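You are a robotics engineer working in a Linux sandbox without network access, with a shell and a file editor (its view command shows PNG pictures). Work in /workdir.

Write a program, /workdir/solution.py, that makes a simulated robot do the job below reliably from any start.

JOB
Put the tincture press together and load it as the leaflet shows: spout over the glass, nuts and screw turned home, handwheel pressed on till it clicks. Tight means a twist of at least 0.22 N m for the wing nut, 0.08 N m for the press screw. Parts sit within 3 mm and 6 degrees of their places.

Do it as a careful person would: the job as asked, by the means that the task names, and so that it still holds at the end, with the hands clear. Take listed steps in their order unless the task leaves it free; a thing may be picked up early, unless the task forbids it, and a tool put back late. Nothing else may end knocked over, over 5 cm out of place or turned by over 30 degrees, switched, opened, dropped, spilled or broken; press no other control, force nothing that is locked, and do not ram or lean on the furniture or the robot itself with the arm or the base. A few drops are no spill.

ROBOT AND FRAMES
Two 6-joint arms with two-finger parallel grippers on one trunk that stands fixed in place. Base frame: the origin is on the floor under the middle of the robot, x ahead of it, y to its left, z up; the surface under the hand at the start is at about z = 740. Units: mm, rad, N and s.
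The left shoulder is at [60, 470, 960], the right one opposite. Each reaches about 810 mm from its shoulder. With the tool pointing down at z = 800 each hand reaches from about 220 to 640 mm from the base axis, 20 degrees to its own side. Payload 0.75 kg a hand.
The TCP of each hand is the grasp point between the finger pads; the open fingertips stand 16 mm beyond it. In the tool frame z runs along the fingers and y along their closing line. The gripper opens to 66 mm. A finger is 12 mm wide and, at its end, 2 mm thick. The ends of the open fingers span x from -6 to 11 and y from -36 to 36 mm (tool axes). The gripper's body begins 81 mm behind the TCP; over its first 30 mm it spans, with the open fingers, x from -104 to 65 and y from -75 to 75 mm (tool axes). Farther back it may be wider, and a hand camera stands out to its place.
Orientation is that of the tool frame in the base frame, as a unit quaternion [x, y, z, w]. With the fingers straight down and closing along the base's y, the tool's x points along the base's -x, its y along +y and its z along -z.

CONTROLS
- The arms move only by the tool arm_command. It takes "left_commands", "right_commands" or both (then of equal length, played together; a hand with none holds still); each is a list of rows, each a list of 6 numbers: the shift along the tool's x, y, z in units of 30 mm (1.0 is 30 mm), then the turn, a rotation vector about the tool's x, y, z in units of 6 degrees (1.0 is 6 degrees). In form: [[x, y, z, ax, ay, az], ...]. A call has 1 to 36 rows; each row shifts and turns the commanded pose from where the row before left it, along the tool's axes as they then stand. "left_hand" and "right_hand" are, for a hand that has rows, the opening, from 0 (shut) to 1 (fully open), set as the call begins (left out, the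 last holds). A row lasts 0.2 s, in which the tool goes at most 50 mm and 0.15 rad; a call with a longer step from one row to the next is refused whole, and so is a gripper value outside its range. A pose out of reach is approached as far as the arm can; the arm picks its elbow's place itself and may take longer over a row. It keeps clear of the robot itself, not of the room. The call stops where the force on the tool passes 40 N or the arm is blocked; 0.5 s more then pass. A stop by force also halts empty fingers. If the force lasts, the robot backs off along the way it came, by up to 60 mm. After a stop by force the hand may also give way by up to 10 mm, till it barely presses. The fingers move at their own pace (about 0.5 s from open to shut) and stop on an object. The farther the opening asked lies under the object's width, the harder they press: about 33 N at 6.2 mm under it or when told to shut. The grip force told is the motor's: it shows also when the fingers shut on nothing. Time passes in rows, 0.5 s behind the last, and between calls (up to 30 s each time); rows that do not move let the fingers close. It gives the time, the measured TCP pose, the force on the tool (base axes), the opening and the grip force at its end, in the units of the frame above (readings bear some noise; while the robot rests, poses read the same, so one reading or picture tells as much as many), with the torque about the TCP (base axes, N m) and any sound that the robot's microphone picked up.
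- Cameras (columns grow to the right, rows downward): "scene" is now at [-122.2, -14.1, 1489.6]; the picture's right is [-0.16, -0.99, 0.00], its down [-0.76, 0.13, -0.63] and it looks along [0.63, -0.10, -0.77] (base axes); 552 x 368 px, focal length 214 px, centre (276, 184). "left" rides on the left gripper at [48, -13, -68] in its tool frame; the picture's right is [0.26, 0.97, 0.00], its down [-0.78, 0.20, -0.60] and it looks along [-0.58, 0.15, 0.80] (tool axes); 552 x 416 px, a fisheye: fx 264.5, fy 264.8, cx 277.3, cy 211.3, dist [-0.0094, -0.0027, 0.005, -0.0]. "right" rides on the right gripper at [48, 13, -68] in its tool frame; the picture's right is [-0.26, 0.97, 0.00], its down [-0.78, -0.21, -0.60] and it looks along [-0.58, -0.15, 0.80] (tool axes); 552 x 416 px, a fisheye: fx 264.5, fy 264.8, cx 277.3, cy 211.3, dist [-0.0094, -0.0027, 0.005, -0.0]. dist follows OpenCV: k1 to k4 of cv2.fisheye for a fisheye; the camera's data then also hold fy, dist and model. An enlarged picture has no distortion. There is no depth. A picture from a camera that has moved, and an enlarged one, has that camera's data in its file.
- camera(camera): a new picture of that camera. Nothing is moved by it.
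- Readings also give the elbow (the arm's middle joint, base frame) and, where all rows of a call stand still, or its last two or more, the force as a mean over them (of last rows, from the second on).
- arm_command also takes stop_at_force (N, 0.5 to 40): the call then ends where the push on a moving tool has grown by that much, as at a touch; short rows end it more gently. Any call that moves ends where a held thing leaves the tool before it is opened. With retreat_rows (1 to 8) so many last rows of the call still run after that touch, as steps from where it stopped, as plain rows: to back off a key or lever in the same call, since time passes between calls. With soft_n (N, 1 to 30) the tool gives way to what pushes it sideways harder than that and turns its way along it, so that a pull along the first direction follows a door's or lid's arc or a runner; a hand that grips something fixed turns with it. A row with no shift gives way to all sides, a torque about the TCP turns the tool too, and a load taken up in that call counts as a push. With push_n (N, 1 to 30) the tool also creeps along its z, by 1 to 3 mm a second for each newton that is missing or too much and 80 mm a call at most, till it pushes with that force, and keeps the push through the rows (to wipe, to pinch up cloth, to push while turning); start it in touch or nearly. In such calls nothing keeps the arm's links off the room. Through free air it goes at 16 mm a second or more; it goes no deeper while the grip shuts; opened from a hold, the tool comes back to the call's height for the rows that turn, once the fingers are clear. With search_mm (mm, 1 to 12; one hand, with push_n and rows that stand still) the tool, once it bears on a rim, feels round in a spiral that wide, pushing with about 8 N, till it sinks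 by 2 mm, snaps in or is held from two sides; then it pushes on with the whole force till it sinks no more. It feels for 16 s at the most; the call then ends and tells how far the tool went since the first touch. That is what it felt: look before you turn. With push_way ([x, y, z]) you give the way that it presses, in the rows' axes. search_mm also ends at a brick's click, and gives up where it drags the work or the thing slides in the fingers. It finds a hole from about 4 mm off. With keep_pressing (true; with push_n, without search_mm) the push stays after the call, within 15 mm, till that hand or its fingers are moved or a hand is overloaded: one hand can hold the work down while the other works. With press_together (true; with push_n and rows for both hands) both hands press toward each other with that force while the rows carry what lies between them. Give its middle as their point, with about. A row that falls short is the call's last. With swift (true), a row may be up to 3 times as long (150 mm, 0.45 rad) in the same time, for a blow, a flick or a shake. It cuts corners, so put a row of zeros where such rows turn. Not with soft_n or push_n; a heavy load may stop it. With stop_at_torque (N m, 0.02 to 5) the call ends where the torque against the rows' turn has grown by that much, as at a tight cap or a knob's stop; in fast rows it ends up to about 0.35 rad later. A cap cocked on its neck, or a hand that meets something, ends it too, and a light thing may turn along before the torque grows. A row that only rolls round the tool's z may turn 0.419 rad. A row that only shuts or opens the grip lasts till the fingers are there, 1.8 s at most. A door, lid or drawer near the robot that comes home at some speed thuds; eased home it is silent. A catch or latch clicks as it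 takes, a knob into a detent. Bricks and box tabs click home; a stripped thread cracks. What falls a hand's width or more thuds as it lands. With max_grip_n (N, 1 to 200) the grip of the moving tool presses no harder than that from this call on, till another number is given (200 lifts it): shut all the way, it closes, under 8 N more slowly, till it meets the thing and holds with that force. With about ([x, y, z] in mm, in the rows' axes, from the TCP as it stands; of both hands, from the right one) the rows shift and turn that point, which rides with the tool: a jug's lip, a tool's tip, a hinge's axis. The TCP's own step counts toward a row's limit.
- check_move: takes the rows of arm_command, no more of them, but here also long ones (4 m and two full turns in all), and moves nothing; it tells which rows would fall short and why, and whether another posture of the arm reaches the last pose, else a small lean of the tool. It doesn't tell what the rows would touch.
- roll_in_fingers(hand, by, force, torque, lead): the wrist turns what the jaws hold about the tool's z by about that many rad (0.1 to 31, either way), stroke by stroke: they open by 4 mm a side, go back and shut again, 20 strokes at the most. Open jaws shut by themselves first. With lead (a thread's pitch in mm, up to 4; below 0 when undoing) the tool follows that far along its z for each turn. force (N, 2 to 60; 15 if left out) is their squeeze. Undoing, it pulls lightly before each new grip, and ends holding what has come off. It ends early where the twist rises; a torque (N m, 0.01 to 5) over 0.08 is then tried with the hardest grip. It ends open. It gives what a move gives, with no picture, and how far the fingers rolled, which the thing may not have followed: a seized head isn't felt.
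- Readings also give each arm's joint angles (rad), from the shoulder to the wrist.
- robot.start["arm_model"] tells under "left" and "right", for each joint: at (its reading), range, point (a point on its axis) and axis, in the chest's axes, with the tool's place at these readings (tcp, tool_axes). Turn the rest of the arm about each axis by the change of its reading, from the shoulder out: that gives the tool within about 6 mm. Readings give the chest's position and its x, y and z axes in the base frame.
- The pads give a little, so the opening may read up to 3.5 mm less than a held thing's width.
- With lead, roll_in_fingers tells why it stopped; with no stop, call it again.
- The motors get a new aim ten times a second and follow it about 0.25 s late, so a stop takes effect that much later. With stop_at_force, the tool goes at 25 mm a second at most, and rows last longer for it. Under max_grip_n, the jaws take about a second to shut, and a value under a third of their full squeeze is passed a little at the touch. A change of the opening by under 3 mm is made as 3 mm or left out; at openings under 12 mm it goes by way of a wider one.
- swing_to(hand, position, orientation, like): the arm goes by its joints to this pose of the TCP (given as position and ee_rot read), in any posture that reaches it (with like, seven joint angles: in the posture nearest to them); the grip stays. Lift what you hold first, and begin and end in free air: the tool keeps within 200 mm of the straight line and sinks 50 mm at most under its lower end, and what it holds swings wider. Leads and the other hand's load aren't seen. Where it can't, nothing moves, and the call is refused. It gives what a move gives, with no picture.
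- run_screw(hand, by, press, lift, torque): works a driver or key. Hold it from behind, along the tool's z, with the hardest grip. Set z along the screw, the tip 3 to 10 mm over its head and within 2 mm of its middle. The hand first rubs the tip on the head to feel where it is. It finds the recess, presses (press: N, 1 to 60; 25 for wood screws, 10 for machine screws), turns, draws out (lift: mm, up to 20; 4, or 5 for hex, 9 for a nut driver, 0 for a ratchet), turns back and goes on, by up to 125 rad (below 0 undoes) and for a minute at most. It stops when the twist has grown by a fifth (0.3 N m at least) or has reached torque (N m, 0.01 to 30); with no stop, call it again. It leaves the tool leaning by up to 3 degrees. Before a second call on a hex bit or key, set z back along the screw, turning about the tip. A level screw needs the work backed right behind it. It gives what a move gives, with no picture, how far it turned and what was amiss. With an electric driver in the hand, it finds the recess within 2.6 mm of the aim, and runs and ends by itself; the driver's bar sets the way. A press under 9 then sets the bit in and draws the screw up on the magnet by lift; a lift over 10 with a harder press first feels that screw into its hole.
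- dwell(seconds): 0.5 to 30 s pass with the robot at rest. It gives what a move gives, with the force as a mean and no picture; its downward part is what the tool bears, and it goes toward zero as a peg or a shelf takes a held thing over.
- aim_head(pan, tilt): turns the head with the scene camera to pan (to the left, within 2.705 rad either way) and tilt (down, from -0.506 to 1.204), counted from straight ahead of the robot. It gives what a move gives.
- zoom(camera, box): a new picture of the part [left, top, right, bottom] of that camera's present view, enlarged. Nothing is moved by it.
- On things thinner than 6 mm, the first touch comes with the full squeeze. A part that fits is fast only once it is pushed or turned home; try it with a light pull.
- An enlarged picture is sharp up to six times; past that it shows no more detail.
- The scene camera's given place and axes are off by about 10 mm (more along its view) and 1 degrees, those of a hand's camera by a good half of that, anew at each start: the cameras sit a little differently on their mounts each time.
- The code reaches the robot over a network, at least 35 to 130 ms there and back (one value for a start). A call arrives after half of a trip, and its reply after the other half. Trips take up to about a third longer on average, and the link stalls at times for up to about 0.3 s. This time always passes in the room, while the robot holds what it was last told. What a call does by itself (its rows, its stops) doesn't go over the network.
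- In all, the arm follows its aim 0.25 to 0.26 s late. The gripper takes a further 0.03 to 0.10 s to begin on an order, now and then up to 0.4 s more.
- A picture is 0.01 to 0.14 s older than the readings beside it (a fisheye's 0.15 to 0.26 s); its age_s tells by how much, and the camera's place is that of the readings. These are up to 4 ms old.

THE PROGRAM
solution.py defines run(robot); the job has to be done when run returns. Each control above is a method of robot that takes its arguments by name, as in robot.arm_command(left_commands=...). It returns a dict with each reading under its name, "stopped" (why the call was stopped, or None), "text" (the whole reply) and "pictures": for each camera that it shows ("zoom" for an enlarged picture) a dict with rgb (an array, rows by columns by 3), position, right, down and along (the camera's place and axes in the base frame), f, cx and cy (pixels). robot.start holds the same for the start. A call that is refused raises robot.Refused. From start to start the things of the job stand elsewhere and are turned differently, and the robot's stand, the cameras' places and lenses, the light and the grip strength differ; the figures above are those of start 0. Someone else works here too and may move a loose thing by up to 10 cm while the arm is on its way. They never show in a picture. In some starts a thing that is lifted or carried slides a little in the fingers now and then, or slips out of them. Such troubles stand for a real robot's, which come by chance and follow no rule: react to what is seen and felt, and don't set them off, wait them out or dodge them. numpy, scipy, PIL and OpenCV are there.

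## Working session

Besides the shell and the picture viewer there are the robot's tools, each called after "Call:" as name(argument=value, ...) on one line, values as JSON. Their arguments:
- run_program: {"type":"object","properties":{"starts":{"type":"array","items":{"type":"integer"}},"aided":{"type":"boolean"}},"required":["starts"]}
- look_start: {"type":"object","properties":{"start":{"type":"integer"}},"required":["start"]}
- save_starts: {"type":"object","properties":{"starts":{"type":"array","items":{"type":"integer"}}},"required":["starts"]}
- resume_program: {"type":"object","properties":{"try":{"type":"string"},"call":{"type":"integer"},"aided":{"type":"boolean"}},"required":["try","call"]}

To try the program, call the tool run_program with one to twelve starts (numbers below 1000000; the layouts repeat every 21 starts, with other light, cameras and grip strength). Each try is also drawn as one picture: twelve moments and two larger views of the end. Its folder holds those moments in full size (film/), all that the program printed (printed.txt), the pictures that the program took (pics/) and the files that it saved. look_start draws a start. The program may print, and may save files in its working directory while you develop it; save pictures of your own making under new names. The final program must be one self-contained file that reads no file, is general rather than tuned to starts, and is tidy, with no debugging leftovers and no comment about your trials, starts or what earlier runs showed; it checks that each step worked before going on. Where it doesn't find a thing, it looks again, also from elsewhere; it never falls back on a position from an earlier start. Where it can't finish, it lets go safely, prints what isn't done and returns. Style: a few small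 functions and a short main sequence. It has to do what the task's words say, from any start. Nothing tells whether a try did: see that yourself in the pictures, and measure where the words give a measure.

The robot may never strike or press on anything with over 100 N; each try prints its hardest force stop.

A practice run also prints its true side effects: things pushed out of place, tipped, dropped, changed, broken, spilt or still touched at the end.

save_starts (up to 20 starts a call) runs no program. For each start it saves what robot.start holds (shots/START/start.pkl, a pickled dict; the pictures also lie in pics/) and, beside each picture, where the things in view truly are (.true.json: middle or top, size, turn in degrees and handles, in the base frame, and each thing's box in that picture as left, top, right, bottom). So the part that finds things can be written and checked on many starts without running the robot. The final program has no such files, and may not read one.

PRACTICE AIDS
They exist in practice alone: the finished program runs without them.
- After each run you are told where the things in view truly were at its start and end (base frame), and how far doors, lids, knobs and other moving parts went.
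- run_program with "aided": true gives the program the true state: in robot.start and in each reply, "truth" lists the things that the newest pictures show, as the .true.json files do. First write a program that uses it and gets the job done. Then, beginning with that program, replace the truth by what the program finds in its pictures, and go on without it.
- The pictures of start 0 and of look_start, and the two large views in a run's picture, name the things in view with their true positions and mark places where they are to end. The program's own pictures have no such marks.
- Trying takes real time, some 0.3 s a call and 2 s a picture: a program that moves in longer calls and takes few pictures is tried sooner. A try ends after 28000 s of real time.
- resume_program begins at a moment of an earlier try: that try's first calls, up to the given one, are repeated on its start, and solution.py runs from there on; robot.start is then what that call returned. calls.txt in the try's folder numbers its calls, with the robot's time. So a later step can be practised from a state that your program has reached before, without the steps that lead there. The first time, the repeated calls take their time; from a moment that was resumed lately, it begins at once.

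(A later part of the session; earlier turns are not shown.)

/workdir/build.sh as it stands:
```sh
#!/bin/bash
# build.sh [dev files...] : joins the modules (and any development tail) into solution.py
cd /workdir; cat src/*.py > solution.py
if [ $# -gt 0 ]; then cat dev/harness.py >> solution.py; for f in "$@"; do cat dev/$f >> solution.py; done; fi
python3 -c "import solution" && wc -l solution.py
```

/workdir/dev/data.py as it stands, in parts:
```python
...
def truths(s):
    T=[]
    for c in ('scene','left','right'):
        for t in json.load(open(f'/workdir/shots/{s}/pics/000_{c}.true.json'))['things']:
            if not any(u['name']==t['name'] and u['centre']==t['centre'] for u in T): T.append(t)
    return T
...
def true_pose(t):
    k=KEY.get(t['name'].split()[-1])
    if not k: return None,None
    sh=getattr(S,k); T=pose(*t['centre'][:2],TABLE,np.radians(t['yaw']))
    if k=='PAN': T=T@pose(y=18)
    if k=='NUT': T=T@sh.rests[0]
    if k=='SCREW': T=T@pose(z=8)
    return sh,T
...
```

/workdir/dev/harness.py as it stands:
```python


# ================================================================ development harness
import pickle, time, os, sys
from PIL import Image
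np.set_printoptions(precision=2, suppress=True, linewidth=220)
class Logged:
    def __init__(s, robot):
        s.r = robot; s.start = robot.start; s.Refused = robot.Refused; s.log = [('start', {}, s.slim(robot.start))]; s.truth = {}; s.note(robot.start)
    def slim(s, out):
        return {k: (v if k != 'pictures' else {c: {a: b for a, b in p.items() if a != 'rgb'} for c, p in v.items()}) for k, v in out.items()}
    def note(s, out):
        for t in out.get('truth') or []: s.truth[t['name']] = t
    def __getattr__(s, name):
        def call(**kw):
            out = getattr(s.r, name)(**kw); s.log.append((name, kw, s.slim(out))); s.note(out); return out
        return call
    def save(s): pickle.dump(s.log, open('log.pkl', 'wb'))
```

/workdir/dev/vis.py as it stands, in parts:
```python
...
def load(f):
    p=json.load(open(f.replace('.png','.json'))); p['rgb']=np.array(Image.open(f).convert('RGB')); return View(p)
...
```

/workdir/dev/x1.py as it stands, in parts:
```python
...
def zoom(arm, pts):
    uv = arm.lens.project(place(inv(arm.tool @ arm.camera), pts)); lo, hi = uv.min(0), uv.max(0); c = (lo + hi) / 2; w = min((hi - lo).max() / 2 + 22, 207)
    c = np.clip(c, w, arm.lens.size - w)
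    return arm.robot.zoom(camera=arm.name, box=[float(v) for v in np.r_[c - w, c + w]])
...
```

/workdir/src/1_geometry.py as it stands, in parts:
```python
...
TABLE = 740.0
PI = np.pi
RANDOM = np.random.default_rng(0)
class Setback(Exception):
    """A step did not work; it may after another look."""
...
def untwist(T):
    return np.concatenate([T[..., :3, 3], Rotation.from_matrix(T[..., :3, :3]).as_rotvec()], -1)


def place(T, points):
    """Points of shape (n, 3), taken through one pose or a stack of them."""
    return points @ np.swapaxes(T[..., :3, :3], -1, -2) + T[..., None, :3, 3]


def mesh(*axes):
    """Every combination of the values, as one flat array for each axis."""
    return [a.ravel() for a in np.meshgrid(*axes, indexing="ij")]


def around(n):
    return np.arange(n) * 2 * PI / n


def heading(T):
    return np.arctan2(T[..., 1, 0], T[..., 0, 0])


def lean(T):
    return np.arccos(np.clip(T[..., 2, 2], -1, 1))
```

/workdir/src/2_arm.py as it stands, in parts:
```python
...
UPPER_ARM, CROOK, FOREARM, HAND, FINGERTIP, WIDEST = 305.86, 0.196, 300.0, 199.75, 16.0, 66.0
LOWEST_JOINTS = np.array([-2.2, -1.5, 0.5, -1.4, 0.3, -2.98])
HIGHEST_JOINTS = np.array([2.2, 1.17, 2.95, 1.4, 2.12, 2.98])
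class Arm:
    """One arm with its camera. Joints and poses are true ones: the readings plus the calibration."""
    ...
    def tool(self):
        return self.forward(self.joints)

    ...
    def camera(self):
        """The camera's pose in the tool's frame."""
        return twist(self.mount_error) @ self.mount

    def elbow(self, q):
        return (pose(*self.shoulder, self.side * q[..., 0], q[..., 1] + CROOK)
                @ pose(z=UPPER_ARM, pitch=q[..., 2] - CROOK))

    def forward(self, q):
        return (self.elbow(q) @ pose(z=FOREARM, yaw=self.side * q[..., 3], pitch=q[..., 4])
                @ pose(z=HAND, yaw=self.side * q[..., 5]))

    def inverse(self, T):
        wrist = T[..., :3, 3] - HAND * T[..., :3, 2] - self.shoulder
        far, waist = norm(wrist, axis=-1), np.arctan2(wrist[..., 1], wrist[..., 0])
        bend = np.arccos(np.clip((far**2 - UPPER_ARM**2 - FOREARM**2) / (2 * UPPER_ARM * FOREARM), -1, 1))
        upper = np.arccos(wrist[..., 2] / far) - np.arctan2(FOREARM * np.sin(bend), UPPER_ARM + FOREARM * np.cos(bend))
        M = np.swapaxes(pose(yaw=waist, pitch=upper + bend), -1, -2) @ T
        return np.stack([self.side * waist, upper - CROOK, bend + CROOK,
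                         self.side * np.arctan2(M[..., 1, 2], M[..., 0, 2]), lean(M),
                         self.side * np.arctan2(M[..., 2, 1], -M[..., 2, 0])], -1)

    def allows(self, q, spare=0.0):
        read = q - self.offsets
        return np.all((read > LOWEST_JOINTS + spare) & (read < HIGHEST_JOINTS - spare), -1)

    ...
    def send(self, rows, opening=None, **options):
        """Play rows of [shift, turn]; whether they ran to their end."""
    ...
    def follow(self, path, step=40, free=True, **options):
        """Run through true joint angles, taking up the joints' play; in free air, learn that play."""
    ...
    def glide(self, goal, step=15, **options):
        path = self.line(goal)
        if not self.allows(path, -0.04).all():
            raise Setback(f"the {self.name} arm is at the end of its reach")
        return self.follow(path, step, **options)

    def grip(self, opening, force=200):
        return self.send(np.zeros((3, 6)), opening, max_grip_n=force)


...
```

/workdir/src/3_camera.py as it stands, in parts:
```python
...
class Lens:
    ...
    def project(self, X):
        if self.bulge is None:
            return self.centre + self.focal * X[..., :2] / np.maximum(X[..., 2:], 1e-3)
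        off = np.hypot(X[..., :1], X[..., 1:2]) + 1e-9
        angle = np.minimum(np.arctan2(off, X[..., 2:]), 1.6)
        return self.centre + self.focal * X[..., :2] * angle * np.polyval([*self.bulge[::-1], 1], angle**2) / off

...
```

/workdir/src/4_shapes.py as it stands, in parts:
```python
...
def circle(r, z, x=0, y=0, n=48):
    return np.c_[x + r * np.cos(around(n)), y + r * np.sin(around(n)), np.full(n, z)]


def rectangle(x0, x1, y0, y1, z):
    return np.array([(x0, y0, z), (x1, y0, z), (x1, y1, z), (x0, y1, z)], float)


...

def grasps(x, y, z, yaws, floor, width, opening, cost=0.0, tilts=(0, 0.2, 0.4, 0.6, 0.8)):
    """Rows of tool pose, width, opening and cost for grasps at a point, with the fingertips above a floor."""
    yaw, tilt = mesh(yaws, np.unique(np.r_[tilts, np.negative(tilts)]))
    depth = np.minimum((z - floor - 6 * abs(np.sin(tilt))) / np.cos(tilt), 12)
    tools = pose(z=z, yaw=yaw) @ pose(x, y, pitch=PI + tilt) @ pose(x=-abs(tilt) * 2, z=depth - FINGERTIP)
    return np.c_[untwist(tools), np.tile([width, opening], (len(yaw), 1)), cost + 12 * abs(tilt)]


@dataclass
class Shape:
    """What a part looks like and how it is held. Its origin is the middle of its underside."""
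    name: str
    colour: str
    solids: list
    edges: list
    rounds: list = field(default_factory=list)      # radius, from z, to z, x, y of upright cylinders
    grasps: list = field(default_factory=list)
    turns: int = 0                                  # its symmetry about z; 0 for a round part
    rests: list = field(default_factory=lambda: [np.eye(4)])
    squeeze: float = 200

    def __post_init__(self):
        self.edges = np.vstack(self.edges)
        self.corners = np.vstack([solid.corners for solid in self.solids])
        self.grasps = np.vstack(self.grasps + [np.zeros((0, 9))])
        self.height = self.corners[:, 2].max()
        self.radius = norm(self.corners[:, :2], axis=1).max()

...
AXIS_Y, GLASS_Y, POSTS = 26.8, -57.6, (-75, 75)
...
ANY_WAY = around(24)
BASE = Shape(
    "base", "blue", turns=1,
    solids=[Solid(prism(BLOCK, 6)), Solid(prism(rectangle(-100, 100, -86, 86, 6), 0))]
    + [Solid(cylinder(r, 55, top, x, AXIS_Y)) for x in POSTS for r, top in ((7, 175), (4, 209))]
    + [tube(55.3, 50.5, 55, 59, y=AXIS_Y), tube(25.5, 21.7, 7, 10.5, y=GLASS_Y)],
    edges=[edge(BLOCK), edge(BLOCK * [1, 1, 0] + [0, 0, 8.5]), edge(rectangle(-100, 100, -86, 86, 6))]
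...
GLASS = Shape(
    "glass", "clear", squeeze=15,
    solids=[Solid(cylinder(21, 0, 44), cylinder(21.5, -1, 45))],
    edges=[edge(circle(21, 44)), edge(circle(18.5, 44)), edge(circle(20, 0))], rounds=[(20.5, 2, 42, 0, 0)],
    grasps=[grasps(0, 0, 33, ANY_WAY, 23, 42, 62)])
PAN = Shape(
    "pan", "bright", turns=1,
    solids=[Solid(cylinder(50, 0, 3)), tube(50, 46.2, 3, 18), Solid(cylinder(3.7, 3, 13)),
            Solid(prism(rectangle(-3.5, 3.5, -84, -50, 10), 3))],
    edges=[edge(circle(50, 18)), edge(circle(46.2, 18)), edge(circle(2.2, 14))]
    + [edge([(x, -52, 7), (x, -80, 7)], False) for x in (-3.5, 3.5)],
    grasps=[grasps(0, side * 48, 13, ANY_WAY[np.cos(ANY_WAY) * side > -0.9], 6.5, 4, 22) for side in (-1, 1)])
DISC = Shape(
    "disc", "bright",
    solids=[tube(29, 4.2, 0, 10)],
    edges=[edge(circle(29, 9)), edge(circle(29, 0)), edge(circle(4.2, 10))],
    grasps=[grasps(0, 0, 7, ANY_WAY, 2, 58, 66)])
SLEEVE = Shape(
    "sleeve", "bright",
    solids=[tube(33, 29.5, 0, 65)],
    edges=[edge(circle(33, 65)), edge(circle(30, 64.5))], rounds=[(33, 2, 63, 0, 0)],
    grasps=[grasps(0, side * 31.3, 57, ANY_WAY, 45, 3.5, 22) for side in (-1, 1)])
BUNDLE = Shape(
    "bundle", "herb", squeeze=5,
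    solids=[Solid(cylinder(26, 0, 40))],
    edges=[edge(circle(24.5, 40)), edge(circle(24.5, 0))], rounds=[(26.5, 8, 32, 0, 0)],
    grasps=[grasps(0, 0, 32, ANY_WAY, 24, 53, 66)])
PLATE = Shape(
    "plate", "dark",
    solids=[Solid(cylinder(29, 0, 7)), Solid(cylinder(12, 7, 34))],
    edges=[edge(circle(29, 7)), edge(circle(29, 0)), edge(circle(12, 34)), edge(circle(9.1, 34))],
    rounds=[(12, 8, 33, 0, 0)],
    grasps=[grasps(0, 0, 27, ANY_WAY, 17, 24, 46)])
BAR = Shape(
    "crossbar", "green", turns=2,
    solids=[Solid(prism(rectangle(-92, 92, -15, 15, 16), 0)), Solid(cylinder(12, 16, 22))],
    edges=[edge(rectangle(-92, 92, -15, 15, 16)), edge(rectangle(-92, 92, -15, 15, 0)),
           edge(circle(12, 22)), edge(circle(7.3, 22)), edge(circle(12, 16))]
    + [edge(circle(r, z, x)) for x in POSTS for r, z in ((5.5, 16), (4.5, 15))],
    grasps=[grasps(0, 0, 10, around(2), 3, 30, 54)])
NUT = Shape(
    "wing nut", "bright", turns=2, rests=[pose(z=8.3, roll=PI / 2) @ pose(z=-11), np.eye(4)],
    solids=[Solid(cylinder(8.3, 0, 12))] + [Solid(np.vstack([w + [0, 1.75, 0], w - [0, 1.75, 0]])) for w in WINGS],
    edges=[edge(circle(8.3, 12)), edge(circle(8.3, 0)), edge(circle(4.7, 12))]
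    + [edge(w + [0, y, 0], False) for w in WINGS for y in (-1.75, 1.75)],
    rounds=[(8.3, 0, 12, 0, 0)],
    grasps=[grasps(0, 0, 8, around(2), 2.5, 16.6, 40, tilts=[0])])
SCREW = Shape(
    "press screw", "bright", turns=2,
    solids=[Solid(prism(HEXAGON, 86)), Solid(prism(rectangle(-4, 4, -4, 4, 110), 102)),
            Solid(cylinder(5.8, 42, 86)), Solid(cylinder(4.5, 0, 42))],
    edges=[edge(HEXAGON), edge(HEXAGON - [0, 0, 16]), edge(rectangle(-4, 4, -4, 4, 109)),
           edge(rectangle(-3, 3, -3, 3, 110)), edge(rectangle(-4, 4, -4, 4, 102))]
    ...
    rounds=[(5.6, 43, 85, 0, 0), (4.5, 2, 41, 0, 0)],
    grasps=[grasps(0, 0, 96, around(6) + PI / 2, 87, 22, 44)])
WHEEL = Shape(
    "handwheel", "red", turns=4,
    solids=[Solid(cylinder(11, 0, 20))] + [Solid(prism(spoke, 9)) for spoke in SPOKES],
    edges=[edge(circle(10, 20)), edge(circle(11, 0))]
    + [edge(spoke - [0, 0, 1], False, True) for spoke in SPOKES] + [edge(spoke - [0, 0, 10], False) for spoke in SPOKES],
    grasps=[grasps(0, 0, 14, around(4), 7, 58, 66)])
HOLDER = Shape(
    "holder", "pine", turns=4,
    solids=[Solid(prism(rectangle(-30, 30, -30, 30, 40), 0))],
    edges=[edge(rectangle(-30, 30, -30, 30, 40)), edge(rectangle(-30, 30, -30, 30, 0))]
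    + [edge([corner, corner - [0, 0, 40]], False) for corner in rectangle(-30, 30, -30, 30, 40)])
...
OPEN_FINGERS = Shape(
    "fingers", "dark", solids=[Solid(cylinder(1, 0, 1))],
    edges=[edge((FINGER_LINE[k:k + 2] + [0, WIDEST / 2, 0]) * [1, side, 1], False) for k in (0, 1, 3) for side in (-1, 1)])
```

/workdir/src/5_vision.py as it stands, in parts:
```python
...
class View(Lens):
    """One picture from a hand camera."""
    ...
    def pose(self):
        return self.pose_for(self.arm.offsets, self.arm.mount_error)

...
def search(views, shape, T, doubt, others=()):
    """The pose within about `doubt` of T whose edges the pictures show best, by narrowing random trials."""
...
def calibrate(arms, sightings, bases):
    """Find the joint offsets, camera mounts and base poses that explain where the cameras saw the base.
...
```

View /workdir/pics/a.png

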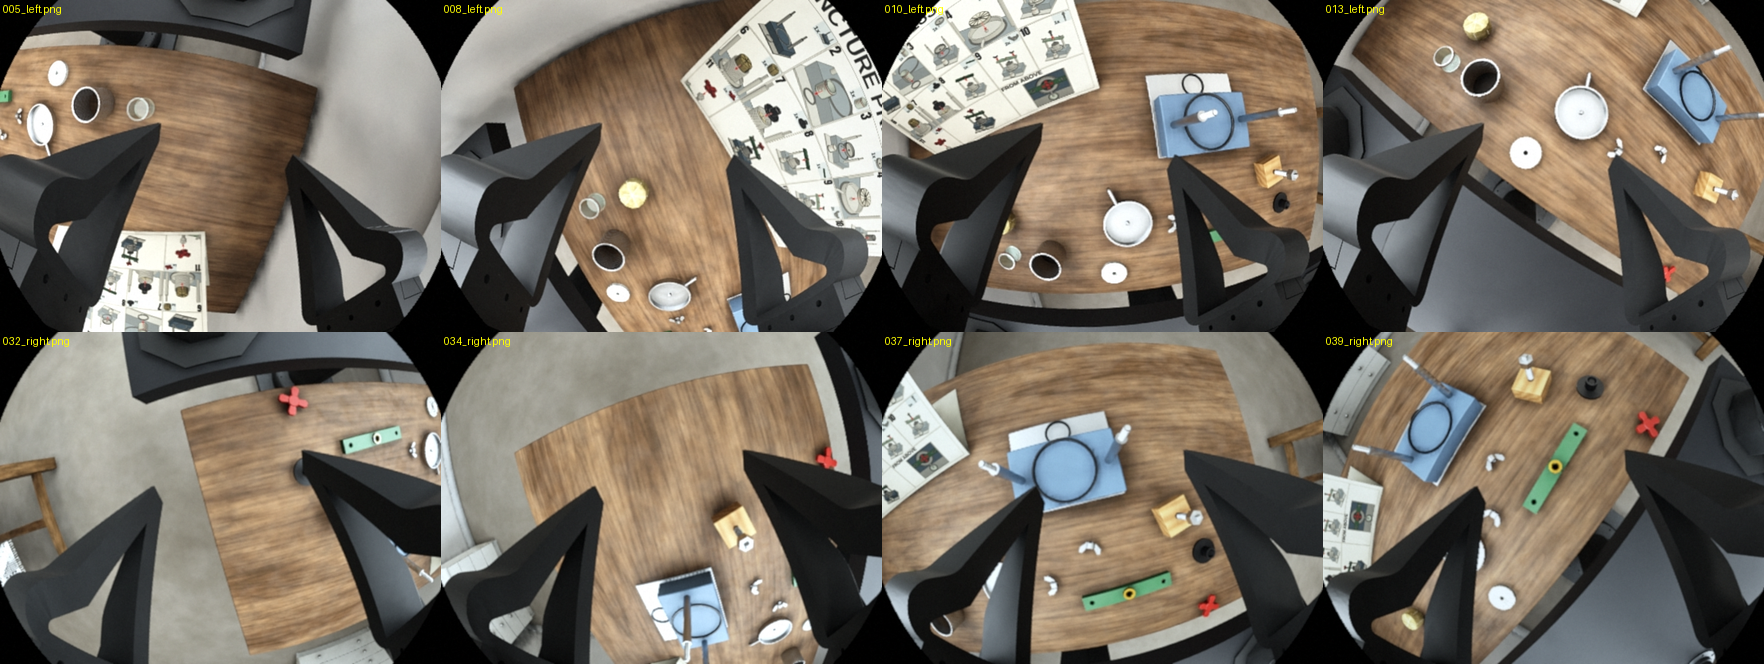

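```bash
cd /workdir/dev && python3 - <<'E'
from data import *
for s in range(20):
    T=[(true_pose(t),t) for t in truths(s)]; B=[p[1] for p,t in T if p[0] is BASE][0]
    d=lambda P:'%d/%d'%(norm(P[:2]-[60,470]),norm(P[:2]-[60,-470]))
    c=(B@pose(y=AXIS_Y))[:3,3]
    print(s,'base',c[:2].round(),'%4d'%np.degrees(heading(B)),d(c),'|',' '.join(p[0].name.split()[-1][-5:]+':'+('L' if norm(p[1][:2,3]-[60,470])<norm(p[1][:2,3]-[60,-470]) else 'R')+'%d'%(min(norm(p[1][:2,3]-[60,470]),norm(p[1][:2,3]-[60,-470]))/10) for p,t in T if p[0] and p[0] not in (BASE,HOLDER)) if 0 else ' '.join(p[0].name.split()[-1][-5:]+':'+('L' if p[1][1,3]>0 else 'R')+'%d'%(min(norm(p[1][:2,3]-[60,470]),norm(p[1][:2,3]-[60,-470]))/10) for p,t in T if p[0] is not None and p[0] is not BASE and p[0] is not HOLDER))
E
```

```text
0 base [581. -80.]   92 758/650 | glass:L28 pan:L50 disc:L40 leeve:L33 undle:L36 plate:R34 ssbar:R41 nut:R55 nut:R53 screw:R45 wheel:R21
1 base [408.  73.]   13 527/644 | glass:L47 pan:L44 disc:L21 leeve:L41 undle:L35 plate:R45 ssbar:R50 nut:R38 nut:R33 screw:R45 wheel:R34
2 base [564.  18.]  105 677/701 | glass:L53 pan:L58 disc:L31 leeve:L41 undle:L33 plate:L44 ssbar:R35 nut:R39 nut:R45 screw:R62 wheel:R45
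3 base [455.  18.]  133 600/627 | glass:L46 pan:L41 disc:L25 leeve:L24 undle:L32 plate:R43 ssbar:R35 nut:R41 nut:R49 screw:R46 wheel:R53
4 base [527.  46.]  -81 630/696 | glass:L29 pan:L46 disc:L38 leeve:L20 undle:L40 plate:R35 ssbar:L46 nut:L48 nut:R62 screw:R53 wheel:R40
5 base [518. -76.]  -77 712/604 | glass:L26 pan:L46 disc:L29 leeve:L49 undle:L37 plate:R49 ssbar:R31 nut:R42 nut:R23 screw:R56 wheel:R22
6 base [543.  39.]  -92 647/701 | glass:L29 pan:L44 disc:L51 leeve:L40 undle:L18 plate:R45 ssbar:R57 nut:L30 nut:R26 screw:R50 wheel:R41
7 base [562. 136.]  -91 603/786 | glass:L30 pan:L52 disc:L35 leeve:L38 undle:L41 plate:R50 ssbar:R60 nut:R51 nut:L45 screw:R67 wheel:R37
8 base [578.  -3.]  101 701/697 | glass:L35 pan:L56 disc:L37 leeve:L37 undle:R51 plate:R43 ssbar:R63 nut:L59 nut:R36 screw:R54 wheel:R31
9 base [525. -44.]  -75 693/630 | glass:L38 pan:L61 disc:L51 leeve:L48 undle:L28 plate:L49 ssbar:R51 nut:R41 nut:R46 screw:R54 wheel:R35
10 base [515.  -9.]  -79 660/648 | glass:L35 pan:L36 disc:L40 leeve:L53 undle:L44 plate:R33 ssbar:R35 nut:L52 nut:R40 screw:R59 wheel:R47
11 base [503. -91.]   80 714/582 | glass:L44 pan:L63 disc:L43 leeve:L51 undle:R46 plate:R43 ssbar:R44 nut:R36 nut:R29 screw:R53 wheel:R26
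12 base [561.   9.] -106 680/692 | glass:L53 pan:L54 disc:L47 leeve:L42 undle:L27 plate:R44 ssbar:R64 nut:R28 nut:R45 screw:R48 wheel:R34
13 base [509. 132.] -100 562/751 | glass:L41 pan:L56 disc:L33 leeve:L34 undle:L41 plate:R43 ssbar:L68 nut:R54 nut:L66 screw:R63 wheel:R52
14 base [448. 321.]   -3 416/881 | glass:L24 pan:L36 disc:L23 leeve:L40 undle:L47 plate:L51 ssbar:L57 nut:R58 nut:R51 screw:L63 wheel:L39
15 base [575. -67.]  -87 743/653 | glass:L33 pan:L49 disc:L22 leeve:R57 undle:L31 plate:L42 ssbar:R43 nut:R45 nut:R39 screw:R38 wheel:R24
16 base [536.  -3.]  -92 671/666 | glass:L50 pan:L50 disc:L42 leeve:L32 undle:L29 plate:L53 ssbar:R68 nut:R39 nut:R52 screw:R56 wheel:R45
17 base [530.  48.]  -43 632/699 | glass:L37 pan:L53 disc:L44 leeve:L46 undle:L33 plate:R47 ssbar:R57 nut:R33 nut:R39 screw:R44 wheel:R29
18 base [460.  46.]   92 583/653 | glass:L34 pan:L46 disc:L32 leeve:L39 undle:L21 plate:R39 ssbar:R52 nut:L50 nut:R37 screw:R51 wheel:R33
19 base [486.  -4.]  105 637/631 | glass:R45 pan:L58 disc:R48 leeve:L34 plate:R33 ssbar:R62 nut:R53 nut:R35 screw:R41 wheel:R34
```

```bash
cd /workdir && python3 - <<'E'
p='src/2_arm.py'; s=open(p).read()
s=s.replace("(2 * UPPER_ARM * FOREARM), -1, 1))","(2 * UPPER_ARM * FOREARM), -1, 0.962))")
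s=s.replace('''    def grip(self, opening, force=200):
        return self.send(np.zeros((3, 6)), opening, max_grip_n=force)
''','''    def settle(self, goal, within=0.8, **options):
        """Glide to a pose in free air and correct what the soft joints leave over."""
        for _ in range(4):
            if not self.glide(goal, **options):
                raise Setback(f"the {self.name} hand met something on its way")
            if norm(untwist(inv(goal) @ self.tool) * [1, 1, 1, 60, 60, 60]) < within:
                break

    def grip(self, opening, force=200):
        return self.send(np.zeros((3, 6)), opening, max_grip_n=force)

    def look(self, points=None):
        """A picture from the hand's camera, enlarged on the given points of the room if they fit into one."""
        if points is not None:
            pixels = self.lens.project(place(inv(self.tool @ self.camera), points))
            pixels = np.clip(pixels, 0, self.lens.size)
            half = max(np.ptp(pixels, axis=0).max() / 2 + 22, 46)
            if half < 190:
                middle = np.clip((pixels.min(0) + pixels.max(0)) / 2, half, self.lens.size - half)
                box = np.r_[middle - half, middle + half].tolist()
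                return View(self, self.robot.zoom(camera=self.name, box=box)["pictures"]["zoom"])
        return View(self, self.robot.camera(camera=self.name)["pictures"][self.name])
''')
open(p,'w').write(s)
p='src/4_shapes.py'; s=open(p).read()
a=s.index('def grasps('); b=s.index('@dataclass')
s=s[:a]+'''@dataclass
class Grasp:
    tool: np.ndarray    # the tool's pose in the part's frame
    width: float
    opening: float
    firm: bool = True   # fit to mount the part with, not just to shift it on the table


def grasps(y, z, yaws, floor, width, opening, tilts=(0, 0.2, 0.4, 0.6, 0.8), firm=True):
    """Grasps at a point y from the axis, turned round the axis and tilted, with the fingertips above a floor."""
    yaw, tilt = mesh(yaws, np.unique(np.r_[tilts, np.negative(tilts)]))
    depth = np.minimum((z - floor - 6 * abs(np.sin(tilt))) / np.cos(tilt), 12)
    tools = pose(z=z, yaw=yaw) @ pose(y=y, pitch=PI + tilt) @ pose(x=-2, z=depth - FINGERTIP)
    return [Grasp(tool, width, opening, firm) for tool in tools]


'''+s[b:]
s=s.replace("        self.grasps = np.vstack(self.grasps + [np.zeros((0, 9))])\n","")
s=s.replace("grasps=[grasps(0, 0, 33, ANY_WAY, 23, 42, 62)])","grasps=grasps(0, 33, ANY_WAY, 23, 42, 62))")
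s=s.replace("grasps=[grasps(0, side * 48, 13, ANY_WAY[np.cos(ANY_WAY) * side > -0.9], 6.5, 4, 22) for side in (-1, 1)])","grasps=grasps(48, 13, ANY_WAY[np.cos(ANY_WAY) > -0.85], 6.5, 4, 24)\n    + grasps(-48, 13, ANY_WAY[np.cos(ANY_WAY) < 0.85], 6.5, 4, 24))")
s=s.replace("grasps=[grasps(0, 0, 7, ANY_WAY, 2, 58, 66)])","grasps=grasps(0, 7, ANY_WAY, 2, 58, 66))")
s=s.replace("grasps=[grasps(0, side * 31.3, 57, ANY_WAY, 45, 3.5, 22) for side in (-1, 1)])","grasps=grasps(31.3, 57, ANY_WAY, 45, 3.5, 24) + grasps(-31.3, 57, ANY_WAY, 45, 3.5, 24))")
s=s.replace("grasps=[grasps(0, 0, 32, ANY_WAY, 24, 53, 66)])","grasps=grasps(0, 32, ANY_WAY, 24, 53, 66))")
s=s.replace("grasps=[grasps(0, 0, 27, ANY_WAY, 17, 24, 46)])","grasps=grasps(0, 27, ANY_WAY, 17, 24, 46))")
s=s.replace("grasps=[grasps(0, 0, 10, around(2), 3, 30, 54)])","grasps=grasps(0, 10, around(2), 3, 30, 54) + grasps(0, 20, ANY_WAY, 17, 24, 44, (0.4, 0.55, 0.7), False))")
s=s.replace("grasps=[grasps(0, 0, 8, around(2), 2.5, 16.6, 40, tilts=[0])])","""grasps=grasps(0, 8, around(2), 2.5, 16.6, 40, [0])
    + [Grasp(pose(z=16.5, yaw=yaw) @ pose(pitch=PI + tilt) @ pose(x=-2, z=depth - FINGERTIP), 40, 58, False)
       for yaw in (PI / 2, -PI / 2) for side in (-1, 1) for tilt, depth in
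       side * np.array([(0, 10), (0.4, 8), (0.7, 3), (0.8, 3), (0.9, 3), (1.2, 4), (1.57, 6)]) * [1, side]])""")
s=s.replace("grasps=[grasps(0, 0, 96, around(6) + PI / 2, 87, 22, 44)])","grasps=grasps(0, 96, around(6) + PI / 2, 87, 22, 44))")
s=s.replace("grasps=[grasps(0, 0, 14, around(4), 7, 58, 66)])","grasps=grasps(0, 14, around(4), 7, 58, 66))")
open(p,'w').write(s)
E
cat > src/6_room.py <<'E'
# ---------------------------------------------------------------- room to move

CELL, MAP_CORNER, MAP_SIZE = 2.0, np.array([-120, -900]), np.array([560, 900])
MAP_X, MAP_Y = np.indices(MAP_SIZE) * CELL + MAP_CORNER[:, None, None]
MARGINS = np.array([0, 2, 4, 6, 10, 14, 20, 30])
CROWDING = np.array([np.inf, np.inf, 30, 16, 9, 5, 2.5, 1, 0])      # the cost of keeping just so many margins


def cells(points):
    index = np.clip((points[..., :2] - MAP_CORNER) / CELL + 0.5, 0, MAP_SIZE - 1).astype(np.int32)
    return index[..., 0], index[..., 1]


def footprint(points):
    hull = cv2.convexHull(np.ascontiguousarray(np.transpose(cells(points)[::-1])))
    return cv2.fillConvexPoly(np.zeros(MAP_SIZE, np.uint8), hull, 1) > 0


def widen(image, radius):
    size = 2 * int(radius / CELL) + 1
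    return cv2.dilate(image, cv2.getStructuringElement(cv2.MORPH_ELLIPSE, (size, size)))


def lattice(xs, ys, zs, spacing=11):
    """Points all over the two z faces of a box."""
    return np.transpose(mesh(*(np.linspace(a, b, int((b - a) / spacing) + 2) for a, b in (xs, ys)), zs))


FINGER_POINTS = np.vstack([lattice((-6 - 0.35 * back, 9 + 0.33 * back), (0, 2 + 0.33 * back), [FINGERTIP - back])
                           for back in (0, 8, 18, 30, 44, 60)])
HAND_POINTS = np.vstack([lattice((-38, 30), (-77, 77), (-75, -102)), lattice((42, 66), (-28, 28), (-73, -95)),
                         lattice((-116, -45), (-25, 25), (-100, -142)), lattice((-35, 35), (-35, 35), (-150, -220), 24)])
FOREARM_POINTS = np.vstack([circle(42, z, n=8) for z in range(60, 320, 25)])


class Terrain:
    """The heights of what stands on the table, and of what may stand where no table was seen."""

    def __init__(self, things, unknown):
        from_shoulder = np.hypot(MAP_X - 60, abs(MAP_Y) - 470)
        height = TABLE + np.select([from_shoulder < 75, from_shoulder < 115, MAP_X < 160], [270, 110, 75], 0)
        height = height.astype(np.float32)
        for shape, T in things:
            for solid in shape.solids:
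                corners = place(T, solid.corners)
                covered = footprint(corners)
                if solid.hollow and lean(T) < 0.3:
                    covered &= ~footprint(place(T, solid.hollow.corners))
                height[covered] = np.maximum(height[covered], corners[:, 2].max())
        self.levels = np.stack([widen(height, margin) for margin in MARGINS], -1).astype(np.int16)
        self.unknown = unknown

    def crowding(self, arm, q, opening, load=np.zeros((0, 3)), drop=0):
        """For each set of joint angles, a cost that grows as the arm and its load come near to things."""
        costs, opening = [np.zeros(0)], np.broadcast_to(opening, len(q))
        for first in range(0, len(q), 300):
            some = slice(first, first + 300)
            tools, fingers = arm.forward(q[some]), FINGER_POINTS + opening[some, None, None] * [0, 0.5, 0]
            body = np.hstack([place(tools, HAND_POINTS), place(arm.elbow(q[some]), FOREARM_POINTS)]) - [0, 0, 6]
            points = np.hstack([body, place(tools, fingers), place(tools, fingers * [1, -1, 1]), place(tools, load)])
            spots, z = cells(points), points[..., 2] - drop
            kept = np.all(z[..., None] > self.levels[spots] - 0.5, 1).sum(1)
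            costs.append(CROWDING[kept] + 0.3 * np.sum(z < self.unknown[spots], 1))
        return np.concatenate(costs)

    def route(self, arm, goal, load=np.zeros((0, 3))):
        """Joint angles that lift the tool, swing it over what is in the way and lower it onto the goal."""
        ends, best = (arm.tool, goal), (np.inf, None)
        for level in np.arange(max(T[2, 3] for T in ends), TABLE + 480, 20):
            up, down = (arm.inverse(pose(z=np.linspace(0, level - T[2, 3], 12)) @ T) for T in ends)
            across = np.linspace(up[-1], down[-1], int(abs(up[-1] - down[-1]).max() / 0.04) + 2)
            cost = (min(self.crowding(arm, across, arm.gap, load, 18).max(), 200) + 0.06 * (level - TABLE)
                    + 0.3 * min(self.crowding(arm, np.vstack([up[2:], down[2:]]), arm.gap, load).max(), 200))
            path = np.vstack([up, across, down[::-1]])
            cost += 300 * np.max([LOWEST_JOINTS - 0.04 - path, path - HIGHEST_JOINTS - 0.04, 0 * path])
            if cost < best[0]:
                best = cost, path
            if best[0] < 0.06 * (level + 20 - TABLE):
                break
        return best[1]

E
cat > src/8_bench.py <<'E'
# ---------------------------------------------------------------- the bench

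@dataclass(eq=False)
class Part:
    shape: Shape
    seat: np.ndarray = None     # its place in the base's frame
    entry: float = 0            # how far above the seat it first meets what takes it
    pose: np.ndarray = None     # in the room; None while it is lost or in a hand
    mounted: bool = False

    @property
    def corners(self):
        return place(self.pose, self.shape.corners)


class Bench:
    """The arms and all that is known about the table."""

    def __init__(self, robot):
        self.arms = [Arm(robot, name) for name in ("left", "right")]
        self.base, self.holder = Part(BASE), Part(HOLDER)
        self.parts = [Part(GLASS, pose(0, GLASS_Y, 7), 4), Part(PAN, pose(0, AXIS_Y, 55), 5),
                      Part(DISC, pose(0, AXIS_Y, 58), 12), Part(SLEEVE, pose(0, AXIS_Y, 58), 10),
                      Part(BUNDLE, pose(0, AXIS_Y, 68), 55), Part(PLATE, pose(0, AXIS_Y, 108), 15),
                      Part(BAR, pose(0, AXIS_Y, 175), 34), *(Part(NUT, pose(x, AXIS_Y, 208), 1) for x in POSTS),
                      Part(SCREW, pose(0, AXIS_Y, 155), 42), Part(WHEEL, pose(0, AXIS_Y, 230), 8)]
        self.unknown = TABLE + np.select([abs(MAP_Y) > 630, MAP_X > 260], [900, 275], 0)
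        self.sightings, self.bases = [], []

    def things(self, *without):
        return [(part.shape, part.pose) for part in [self.base, self.holder] + self.parts
                if part.pose is not None and part not in without]

    def terrain(self, *without):
        return Terrain(self.things(*without), self.unknown)

    def travel(self, arm, goal, load=np.zeros((0, 3))):
        """Take the tool to a pose in free air; the other arm makes way first."""
        for other in self.arms:
            if other is not arm:
                self.park(other)
        self.swing(arm, goal, load)

    def swing(self, arm, goal, load=np.zeros((0, 3))):
        if not arm.follow(self.terrain().route(arm, goal, load)):
            raise Setback(f"the {arm.name} arm met something on its way")

    def park(self, arm):
        home = pose(285, -470 * arm.side, 1080, 0, PI)
        if norm(arm.tool[:3, 3] - home[:3, 3]) > 30:
            self.swing(arm, home)

    def vantages(self, arm, point, far, steep, count=3000):
        """Joint angles, with their costs, from which the camera sees a point from the given range of distances."""
        draw = lambda low, high: RANDOM.uniform(low, high, count)
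        cameras = (pose(*point, draw(-PI, PI), PI - steep * np.sqrt(draw(0, 1))) @ pose(z=-draw(*far), yaw=draw(-PI, PI))
                   @ pose(pitch=draw(-0.2, 0.2), roll=draw(-0.45, -0.05)))
        q = arm.inverse(cameras @ inv(arm.camera))
        q = q[arm.allows(q, 0.05)][:600]
        return q, self.terrain().crowding(arm, q, WIDEST, drop=15) + 20 * np.maximum(lean(arm.forward(q) @ pose(pitch=PI)) - 0.9, 0)

    def view_from(self, arm, q, points=None):
        self.travel(arm, arm.forward(q))
        return arm.look(points)

    def find_fingers(self, arm, views):
        """Fix the camera's place on the hand by where it sees the open fingers."""
        seen = []
        for view in views:
            T = search([view], OPEN_FINGERS, view.tool, [6, 4, 7, 0, 0, 0])
            seen.append(inv(view.pose) @ fit([view], OPEN_FINGERS, T, [5, 5, 5, 0, 0, 0], (1.5, 1, 0.6, 0.6))[0])
        arm.fingers_seen = np.median(seen, 0)
        arm.mount_error[:3] = -(arm.mount @ arm.fingers_seen)[:3, 3]

    def sight_base(self, arms, count):
        """Look at the base from postures that differ widely, and calibrate the arms on it."""
        views, self.bases = [], self.bases + [self.base.pose]
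        for arm in arms:
            used = [view.read for view, _, _ in self.sightings if view.arm is arm] + [arm.read]
            q, costs = self.vantages(arm, self.base.pose[:3, 3] + [0, 0, 80], (260, 480), 1.0, 6000)
            far = norm(arm.forward(q)[:, :3, 3] - self.base.pose[:3, 3], axis=1)
            for _ in range(count):
                novelty = norm((q[:, None] - used) * [1, 1, 1, 1.5, 1.5, 0.5], axis=2).min(1)
                used.append(q[np.argmax(novelty - far / 300 - costs / 5)])
                views.append(self.view_from(arm, used[-1], self.base.corners))
        earlier = self.sightings
        for doubt in (1, 0.25):
            self.sightings = list(earlier)
            for view in views:
                T = search([view], BASE, self.bases[-1], doubt * np.array([18, 18, 12, 0.035, 0.035, 0.05]))
                T, support = fit([view], BASE, T, [20, 20, 20, 0.05, 0.05, 0.05], (3, 3, 2, 1.5, 1, 1, 1))
                if support > 0.65:
                    self.sightings.append((view, inv(view.pose) @ T, len(self.bases) - 1))
            calibrate(self.arms, self.sightings, self.bases)
        self.base.pose = self.bases[-1]
        return len(self.sightings) - len(earlier)

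    def survey_views(self):
        views = []
        for arm in self.arms:
            for x, y in ((300, 480), (520, 420), (560, 120), (300, 130)):
                point = np.array([x, -arm.side * y, TABLE])
                q, costs = self.vantages(arm, point, (340, 460), 0.6)
                cameras = arm.forward(q) @ arm.camera
                costs += (norm(cameras[:, :3, 3] - point, axis=1) / 2 + norm(cameras[:, :2, 3] - point[:2], axis=1)
                          + 20 * abs(q - arm.joints).max(1) + 400 * cameras[:, 2, 2]) / 20
                views.append(self.view_from(arm, q[costs.argmin()]))
            self.find_fingers(arm, views[-4:])
        return views

E
cat > dev/aid.py <<'E'

KEY = {'base': BASE, 'glass': GLASS, 'pan': PAN, 'disc': DISC, 'sleeve': SLEEVE, 'bundle': BUNDLE, 'plate': PLATE, 'crossbar': BAR, 'nut': NUT, 'screw': SCREW, 'handwheel': WHEEL, 'holder': HOLDER}
def true_pose(t):
    sh = KEY.get(t['name'].split()[-1]); T = pose(*t['centre'][:2], TABLE, np.radians(t['yaw']))
    if sh is PAN: T = T @ pose(y=18)
    if sh is NUT: T = T @ sh.rests[0]
    if sh is SCREW: T = T @ pose(z=8)
    return sh, T
def fill_truth(bench, robot):
    seen = []
    for _, _, out in robot.log:
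        for t in out.get('truth') or []:
            if not any(u['name'] == t['name'] and (u['name'] != 'wing nut' or norm(np.subtract(u['centre'], t['centre'])) < 20) for u in seen): seen.append(t)
    parts = [bench.base, bench.holder] + bench.parts
    bench.unknown = TABLE + np.select([abs(MAP_Y) > 720, MAP_X > 760], [900, 275], 0)
    for t in seen:
        sh, T = true_pose(t)
        for p in parts:
            if p.shape is sh and p.pose is None: p.pose = T; break
        if 'leaflet' in t['name']:
            m = footprint(place(T, rectangle(-t['size'][0] / 2, t['size'][0] / 2, -t['size'][1] / 2, t['size'][1] / 2, 0))); bench.unknown[widen(m.astype(np.uint8), 10) > 0] = TABLE + 275
    return seen
E
cat > dev/x2.py <<'E'
def run(robot):
    t0 = time.time(); robot = Logged(robot); b = Bench(robot); notes = []
    try:
        views = b.survey_views(); fill_truth(b, robot)
        n = b.sight_base(b.arms, 5)
        for p in b.parts + [b.holder]:
            if p.pose is None: continue
            arm = min(b.arms, key=lambda a: norm(a.shoulder[:2] - p.pose[:2, 3])); used = []
            q, c = b.vantages(arm, p.corners.mean(0), (130, 190) if p.shape is not BAR else (170, 230), 0.9, 6000)
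            for k in range(2):
                cams = (arm.forward(q) @ arm.camera)[:, :3, 3]
                i = np.argmin(c + (-norm(cams - used[0], axis=1) / 10 if used else 0)); used.append(cams[i])
                if not np.isfinite(c[i]): break
                b.travel(arm, arm.forward(q[i])); e = [untwist(inv(arm.forward(q[i])) @ arm.tool)]
                G = pose(*RANDOM.normal(0, 2, 3)) @ arm.forward(q[i])
                for _ in range(3): arm.glide(G); e.append(untwist(inv(G) @ arm.tool))
                arm.look(p.corners); notes.append((len(robot.log) - 1, p.shape.name, p.pose, e))
        for a in b.arms: b.park(a)
    except Exception: import traceback; traceback.print_exc()
    robot.save(); pickle.dump((notes, [(a.offsets, a.mount_error) for a in b.arms], b.bases), open('notes.pkl', 'wb')); print('real %d' % (time.time() - t0))
E
python3 - <<'E'
import json
print([ (t['name'],t['centre'],t['size'],t['yaw']) for s in (2,3) for t in json.load(open(f'/workdir/shots/{s}/pics/000_scene.true.json'))['things'] if 'leaf' in t['name'] or 'card' in t['name']])
E
./build.sh aid.py x2.py
```

```text
[('tincture press leaflet', [826.0, 326.0, 873.0], [420.0, 193.0, 265.0], -89.0), ('tincture press leaflet', [635.0, 410.0, 873.0], [420.0, 193.0, 265.0], -90.0)]
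878 solution.py
```

Call:
run_program(starts=[14,1,6,3], aided=true)

```text
start 14: the program ran to its end; ended at 318 s after 120 calls; force stops 0; side effects: none; picture: runs/015_start14/film.png
truly, at the start (base frame, mm): tincture press base middle [447.0, 294.0, 844.0], turned -3.0 degrees; dram glass middle [274.0, 582.0, 762.0], turned 78.0 degrees; spouted drip pan middle [410.0, 493.0, 749.0], turned -85.0 degrees; grooved drain disc middle [290.0, 491.0, 745.0], turned 83.0 degrees; perforated sleeve middle [406.0, 671.0, 772.0], turned 128.0 degrees; muslin herb bundle middle [532.0, 534.0, 760.0], turned 94.0 degrees; black press plate middle [318.0, 24.0, 757.0], turned -85.0 degrees; green crossbar middle [543.0, 149.0, 751.0], turned 12.0 degrees; wing nut middle [479.0, -48.0, 748.0], turned 93.0 degrees; wing nut middle [431.0, -104.0, 748.0], turned 100.0 degrees; press screw middle [526.0, 35.0, 803.0], turned -89.0 degrees; red handwheel middle [266.0, 129.0, 750.0], turned 139.0 degrees; press screw holder middle [526.0, 35.0, 760.0], turned -89.0 degrees
truly, at the end (base frame, mm): tincture press base middle [447.0, 294.0, 844.0], turned -3.0 degrees; dram glass middle [338.0, 609.0, 762.0], turned 82.0 degrees; spouted drip pan middle [410.0, 493.0, 749.0], turned -85.0 degrees; grooved drain disc middle [290.0, 491.0, 745.0], turned 83.0 degrees; perforated sleeve middle [406.0, 671.0, 772.0], turned 128.0 degrees; muslin herb bundle middle [532.0, 534.0, 760.0], turned 94.0 degrees; black press plate middle [318.0, 24.0, 757.0], turned -85.0 degrees; green crossbar middle [543.0, 149.0, 751.0], turned 12.0 degrees; wing nut middle [479.0, -48.0, 748.0], turned 93.0 degrees; wing nut middle [431.0, -104.0, 748.0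], turned 100.0 degrees; press screw middle [526.0, 35.0, 803.0], turned -89.0 degrees; red handwheel middle [266.0, 129.0, 750.0], turned 139.0 degrees; press screw holder middle [526.0, 35.0, 760.0], turned -89.0 degrees
Traceback (most recent call last):
  File "solution.py", line 874, in run
    for _ in range(3): arm.glide(G); e.append(untwist(inv(G) @ arm.tool))
                       ~~~~~~~~~^^^
  File "solution.py", line 190, in glide
    raise Setback(f"the {self.name} arm is at the end of its reach")
<run_path>.Setback: the right arm is at the end of its reach
real 173

start 1: the program ran to its end; ended at 434 s after 175 calls; force stops 0; side effects: none; picture: runs/015_start1/film.png
truly, at the start (base frame, mm): tincture press base middle [414.0, 47.0, 844.0], turned 14.0 degrees; dram glass middle [250.0, 37.0, 762.0], turned 69.0 degrees; spouted drip pan middle [472.0, 264.0, 749.0], turned 76.0 degrees; grooved drain disc middle [254.0, 373.0, 745.0], turned 108.0 degrees; perforated sleeve middle [469.0, 432.0, 772.0], turned -27.0 degrees; muslin herb bundle middle [236.0, 159.0, 760.0], turned -46.0 degrees; black press plate middle [233.0, -46.0, 757.0], turned 90.0 degrees; green crossbar middle [416.0, -110.0, 751.0], turned -3.0 degrees; wing nut middle [422.0, -377.0, 748.0], turned -97.0 degrees; wing nut middle [356.0, -332.0, 748.0], turned -26.0 degrees; press screw middle [441.0, -221.0, 803.0], turned -105.0 degrees; red handwheel middle [263.0, -190.0, 750.0], turned 160.0 degrees; press screw holder middle [441.0, -221.0, 760.0], turned -105.0 degrees
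truly, at the end (base frame, mm): tincture press base middle [414.0, 47.0, 844.0], turned 14.0 degrees; dram glass middle [250.0, 37.0, 762.0], turned 69.0 degrees; spouted drip pan middle [472.0, 264.0, 749.0], turned 76.0 degrees; grooved drain disc middle [254.0, 373.0, 745.0], turned 108.0 degrees; perforated sleeve middle [469.0, 432.0, 772.0], turned -27.0 degrees; muslin herb bundle middle [236.0, 159.0, 760.0], turned -46.0 degrees; black press plate middle [233.0, -46.0, 757.0], turned 90.0 degrees; green crossbar middle [416.0, -110.0, 751.0], turned -3.0 degrees; wing nut middle [422.0, -377.0, 748.0], turned -97.0 degrees; wing nut middle [356.0, -332.0, 748.0], turned -26.0 degrees; press screw middle [441.0, -221.0, 803.0], turned -105.0 degrees; red handwheel middle [263.0, -190.0, 750.0], turned 160.0 degrees; press screw holder middle [441.0, -221.0, 760.0], turned -105.0 degrees
real 222

start 6: the program ran to its end; ended at 363 s after 153 calls; force stops 0; side effects: none; picture: runs/015_start6/film.png
truly, at the start (base frame, mm): tincture press base middle [516.0, 40.0, 844.0], turned -93.0 degrees; dram glass middle [267.0, 266.0, 762.0], turned -172.0 degrees; spouted drip pan middle [299.0, 113.0, 749.0], turned -96.0 degrees; grooved drain disc middle [531.0, 258.0, 745.0], turned 154.0 degrees; perforated sleeve middle [465.0, 472.0, 772.0], turned 39.0 degrees; muslin herb bundle middle [244.0, 432.0, 760.0], turned 99.0 degrees; black press plate middle [293.0, -83.0, 757.0], turned 113.0 degrees; green crossbar middle [570.0, -203.0, 751.0], turned 86.0 degrees; wing nut middle [222.0, 205.0, 748.0], turned -31.0 degrees; wing nut middle [205.0, -255.0, 748.0], turned -87.0 degrees; press screw middle [452.0, -149.0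, 803.0], turned -86.0 degrees; red handwheel middle [413.0, -249.0, 750.0], turned 129.0 degrees; press screw holder middle [452.0, -149.0, 760.0], turned -86.0 degrees
truly, at the end (base frame, mm): tincture press base middle [516.0, 40.0, 844.0], turned -93.0 degrees; dram glass middle [267.0, 266.0, 762.0], turned -172.0 degrees; spouted drip pan middle [299.0, 113.0, 749.0], turned -96.0 degrees; grooved drain disc middle [531.0, 258.0, 745.0], turned 154.0 degrees; perforated sleeve middle [465.0, 472.0, 772.0], turned 39.0 degrees; muslin herb bundle middle [244.0, 432.0, 760.0], turned 99.0 degrees; black press plate middle [293.0, -83.0, 757.0], turned 113.0 degrees; green crossbar middle [570.0, -203.0, 751.0], turned 86.0 degrees; wing nut middle [222.0, 205.0, 748.0], turned -31.0 degrees; wing nut middle [205.0, -255.0, 748.0], turned -87.0 degrees; press screw middle [452.0, -149.0, 803.0], turned -86.0 degrees; red handwheel middle [413.0, -249.0, 750.0], turned 129.0 degrees; press screw holder middle [452.0, -149.0, 760.0], turned -86.0 degrees
Traceback (most recent call last):
  File "solution.py", line 874, in run
    for _ in range(3): arm.glide(G); e.append(untwist(inv(G) @ arm.tool))
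                       ~~~~~~~~~^^^
  File "solution.py", line 190, in glide
    raise Setback(f"the {self.name} arm is at the end of its reach")
<run_path>.Setback: the right arm is at the end of its reach
real 193

start 3: the program ran to its end; ended at 410 s after 169 calls; force stops 0; side effects: none; picture: runs/015_start3/film.png
truly, at the start (base frame, mm): tincture press base middle [475.0, 36.0, 844.0], turned 133.0 degrees; dram glass middle [247.0, 43.0, 762.0], turned -98.0 degrees; spouted drip pan middle [429.0, 298.0, 749.0], turned -68.0 degrees; grooved drain disc middle [269.0, 328.0, 745.0], turned 70.0 degrees; perforated sleeve middle [299.0, 442.0, 772.0], turned 163.0 degrees; muslin herb bundle middle [247.0, 203.0, 760.0], turned -180.0 degrees; black press plate middle [468.0, -311.0, 757.0], turned 82.0 degrees; green crossbar middle [289.0, -197.0, 751.0], turned 55.0 degrees; wing nut middle [194.0, -68.0, 748.0], turned -166.0 degrees; wing nut middle [258.0, -23.0, 748.0], turned 40.0 degrees; press screw middle [418.0, -181.0, 803.0], turned -105.0 degrees; red handwheel middle [509.0, -179.0, 750.0], turned 115.0 degrees; press screw holder middle [418.0, -181.0, 760.0], turned -105.0 degrees; tincture press leaflet middle [635.0, 410.0, 873.0], turned -90.0 degrees
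truly, at the end (base frame, mm): tincture press base middle [475.0, 36.0, 844.0], turned 133.0 degrees; dram glass middle [248.0, 42.0, 762.0], turned -98.0 degrees; spouted drip pan middle [429.0, 298.0, 749.0], turned -68.0 degrees; grooved drain disc middle [269.0, 328.0, 745.0], turned 70.0 degrees; perforated sleeve middle [245.0, 410.0, 772.0], turned 164.0 degrees; muslin herb bundle middle [247.0, 203.0, 760.0], turned -180.0 degrees; black press plate middle [468.0, -311.0, 757.0], turned 82.0 degrees; green crossbar middle [289.0, -197.0, 751.0], turned 55.0 degrees; wing nut middle [194.0, -68.0, 748.0], turned -166.0 degrees; wing nut middle [258.0, -23.0, 748.0], turned 40.0 degrees; press screw middle [418.0, -181.0, 803.0], turned -105.0 degrees; red handwheel middle [509.0, -179.0, 750.0], turned 115.0 degrees; press screw holder middle [418.0, -181.0, 760.0], turned -105.0 degrees
Traceback (most recent call last):
  File "solution.py", line 874, in run
    for _ in range(3): arm.glide(G); e.append(untwist(inv(G) @ arm.tool))
                       ~~~~~~~~~^^^
  File "solution.py", line 190, in glide
    raise Setback(f"the {self.name} arm is at the end of its reach")
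<run_path>.Setback: the right arm is at the end of its reach
real 217
```

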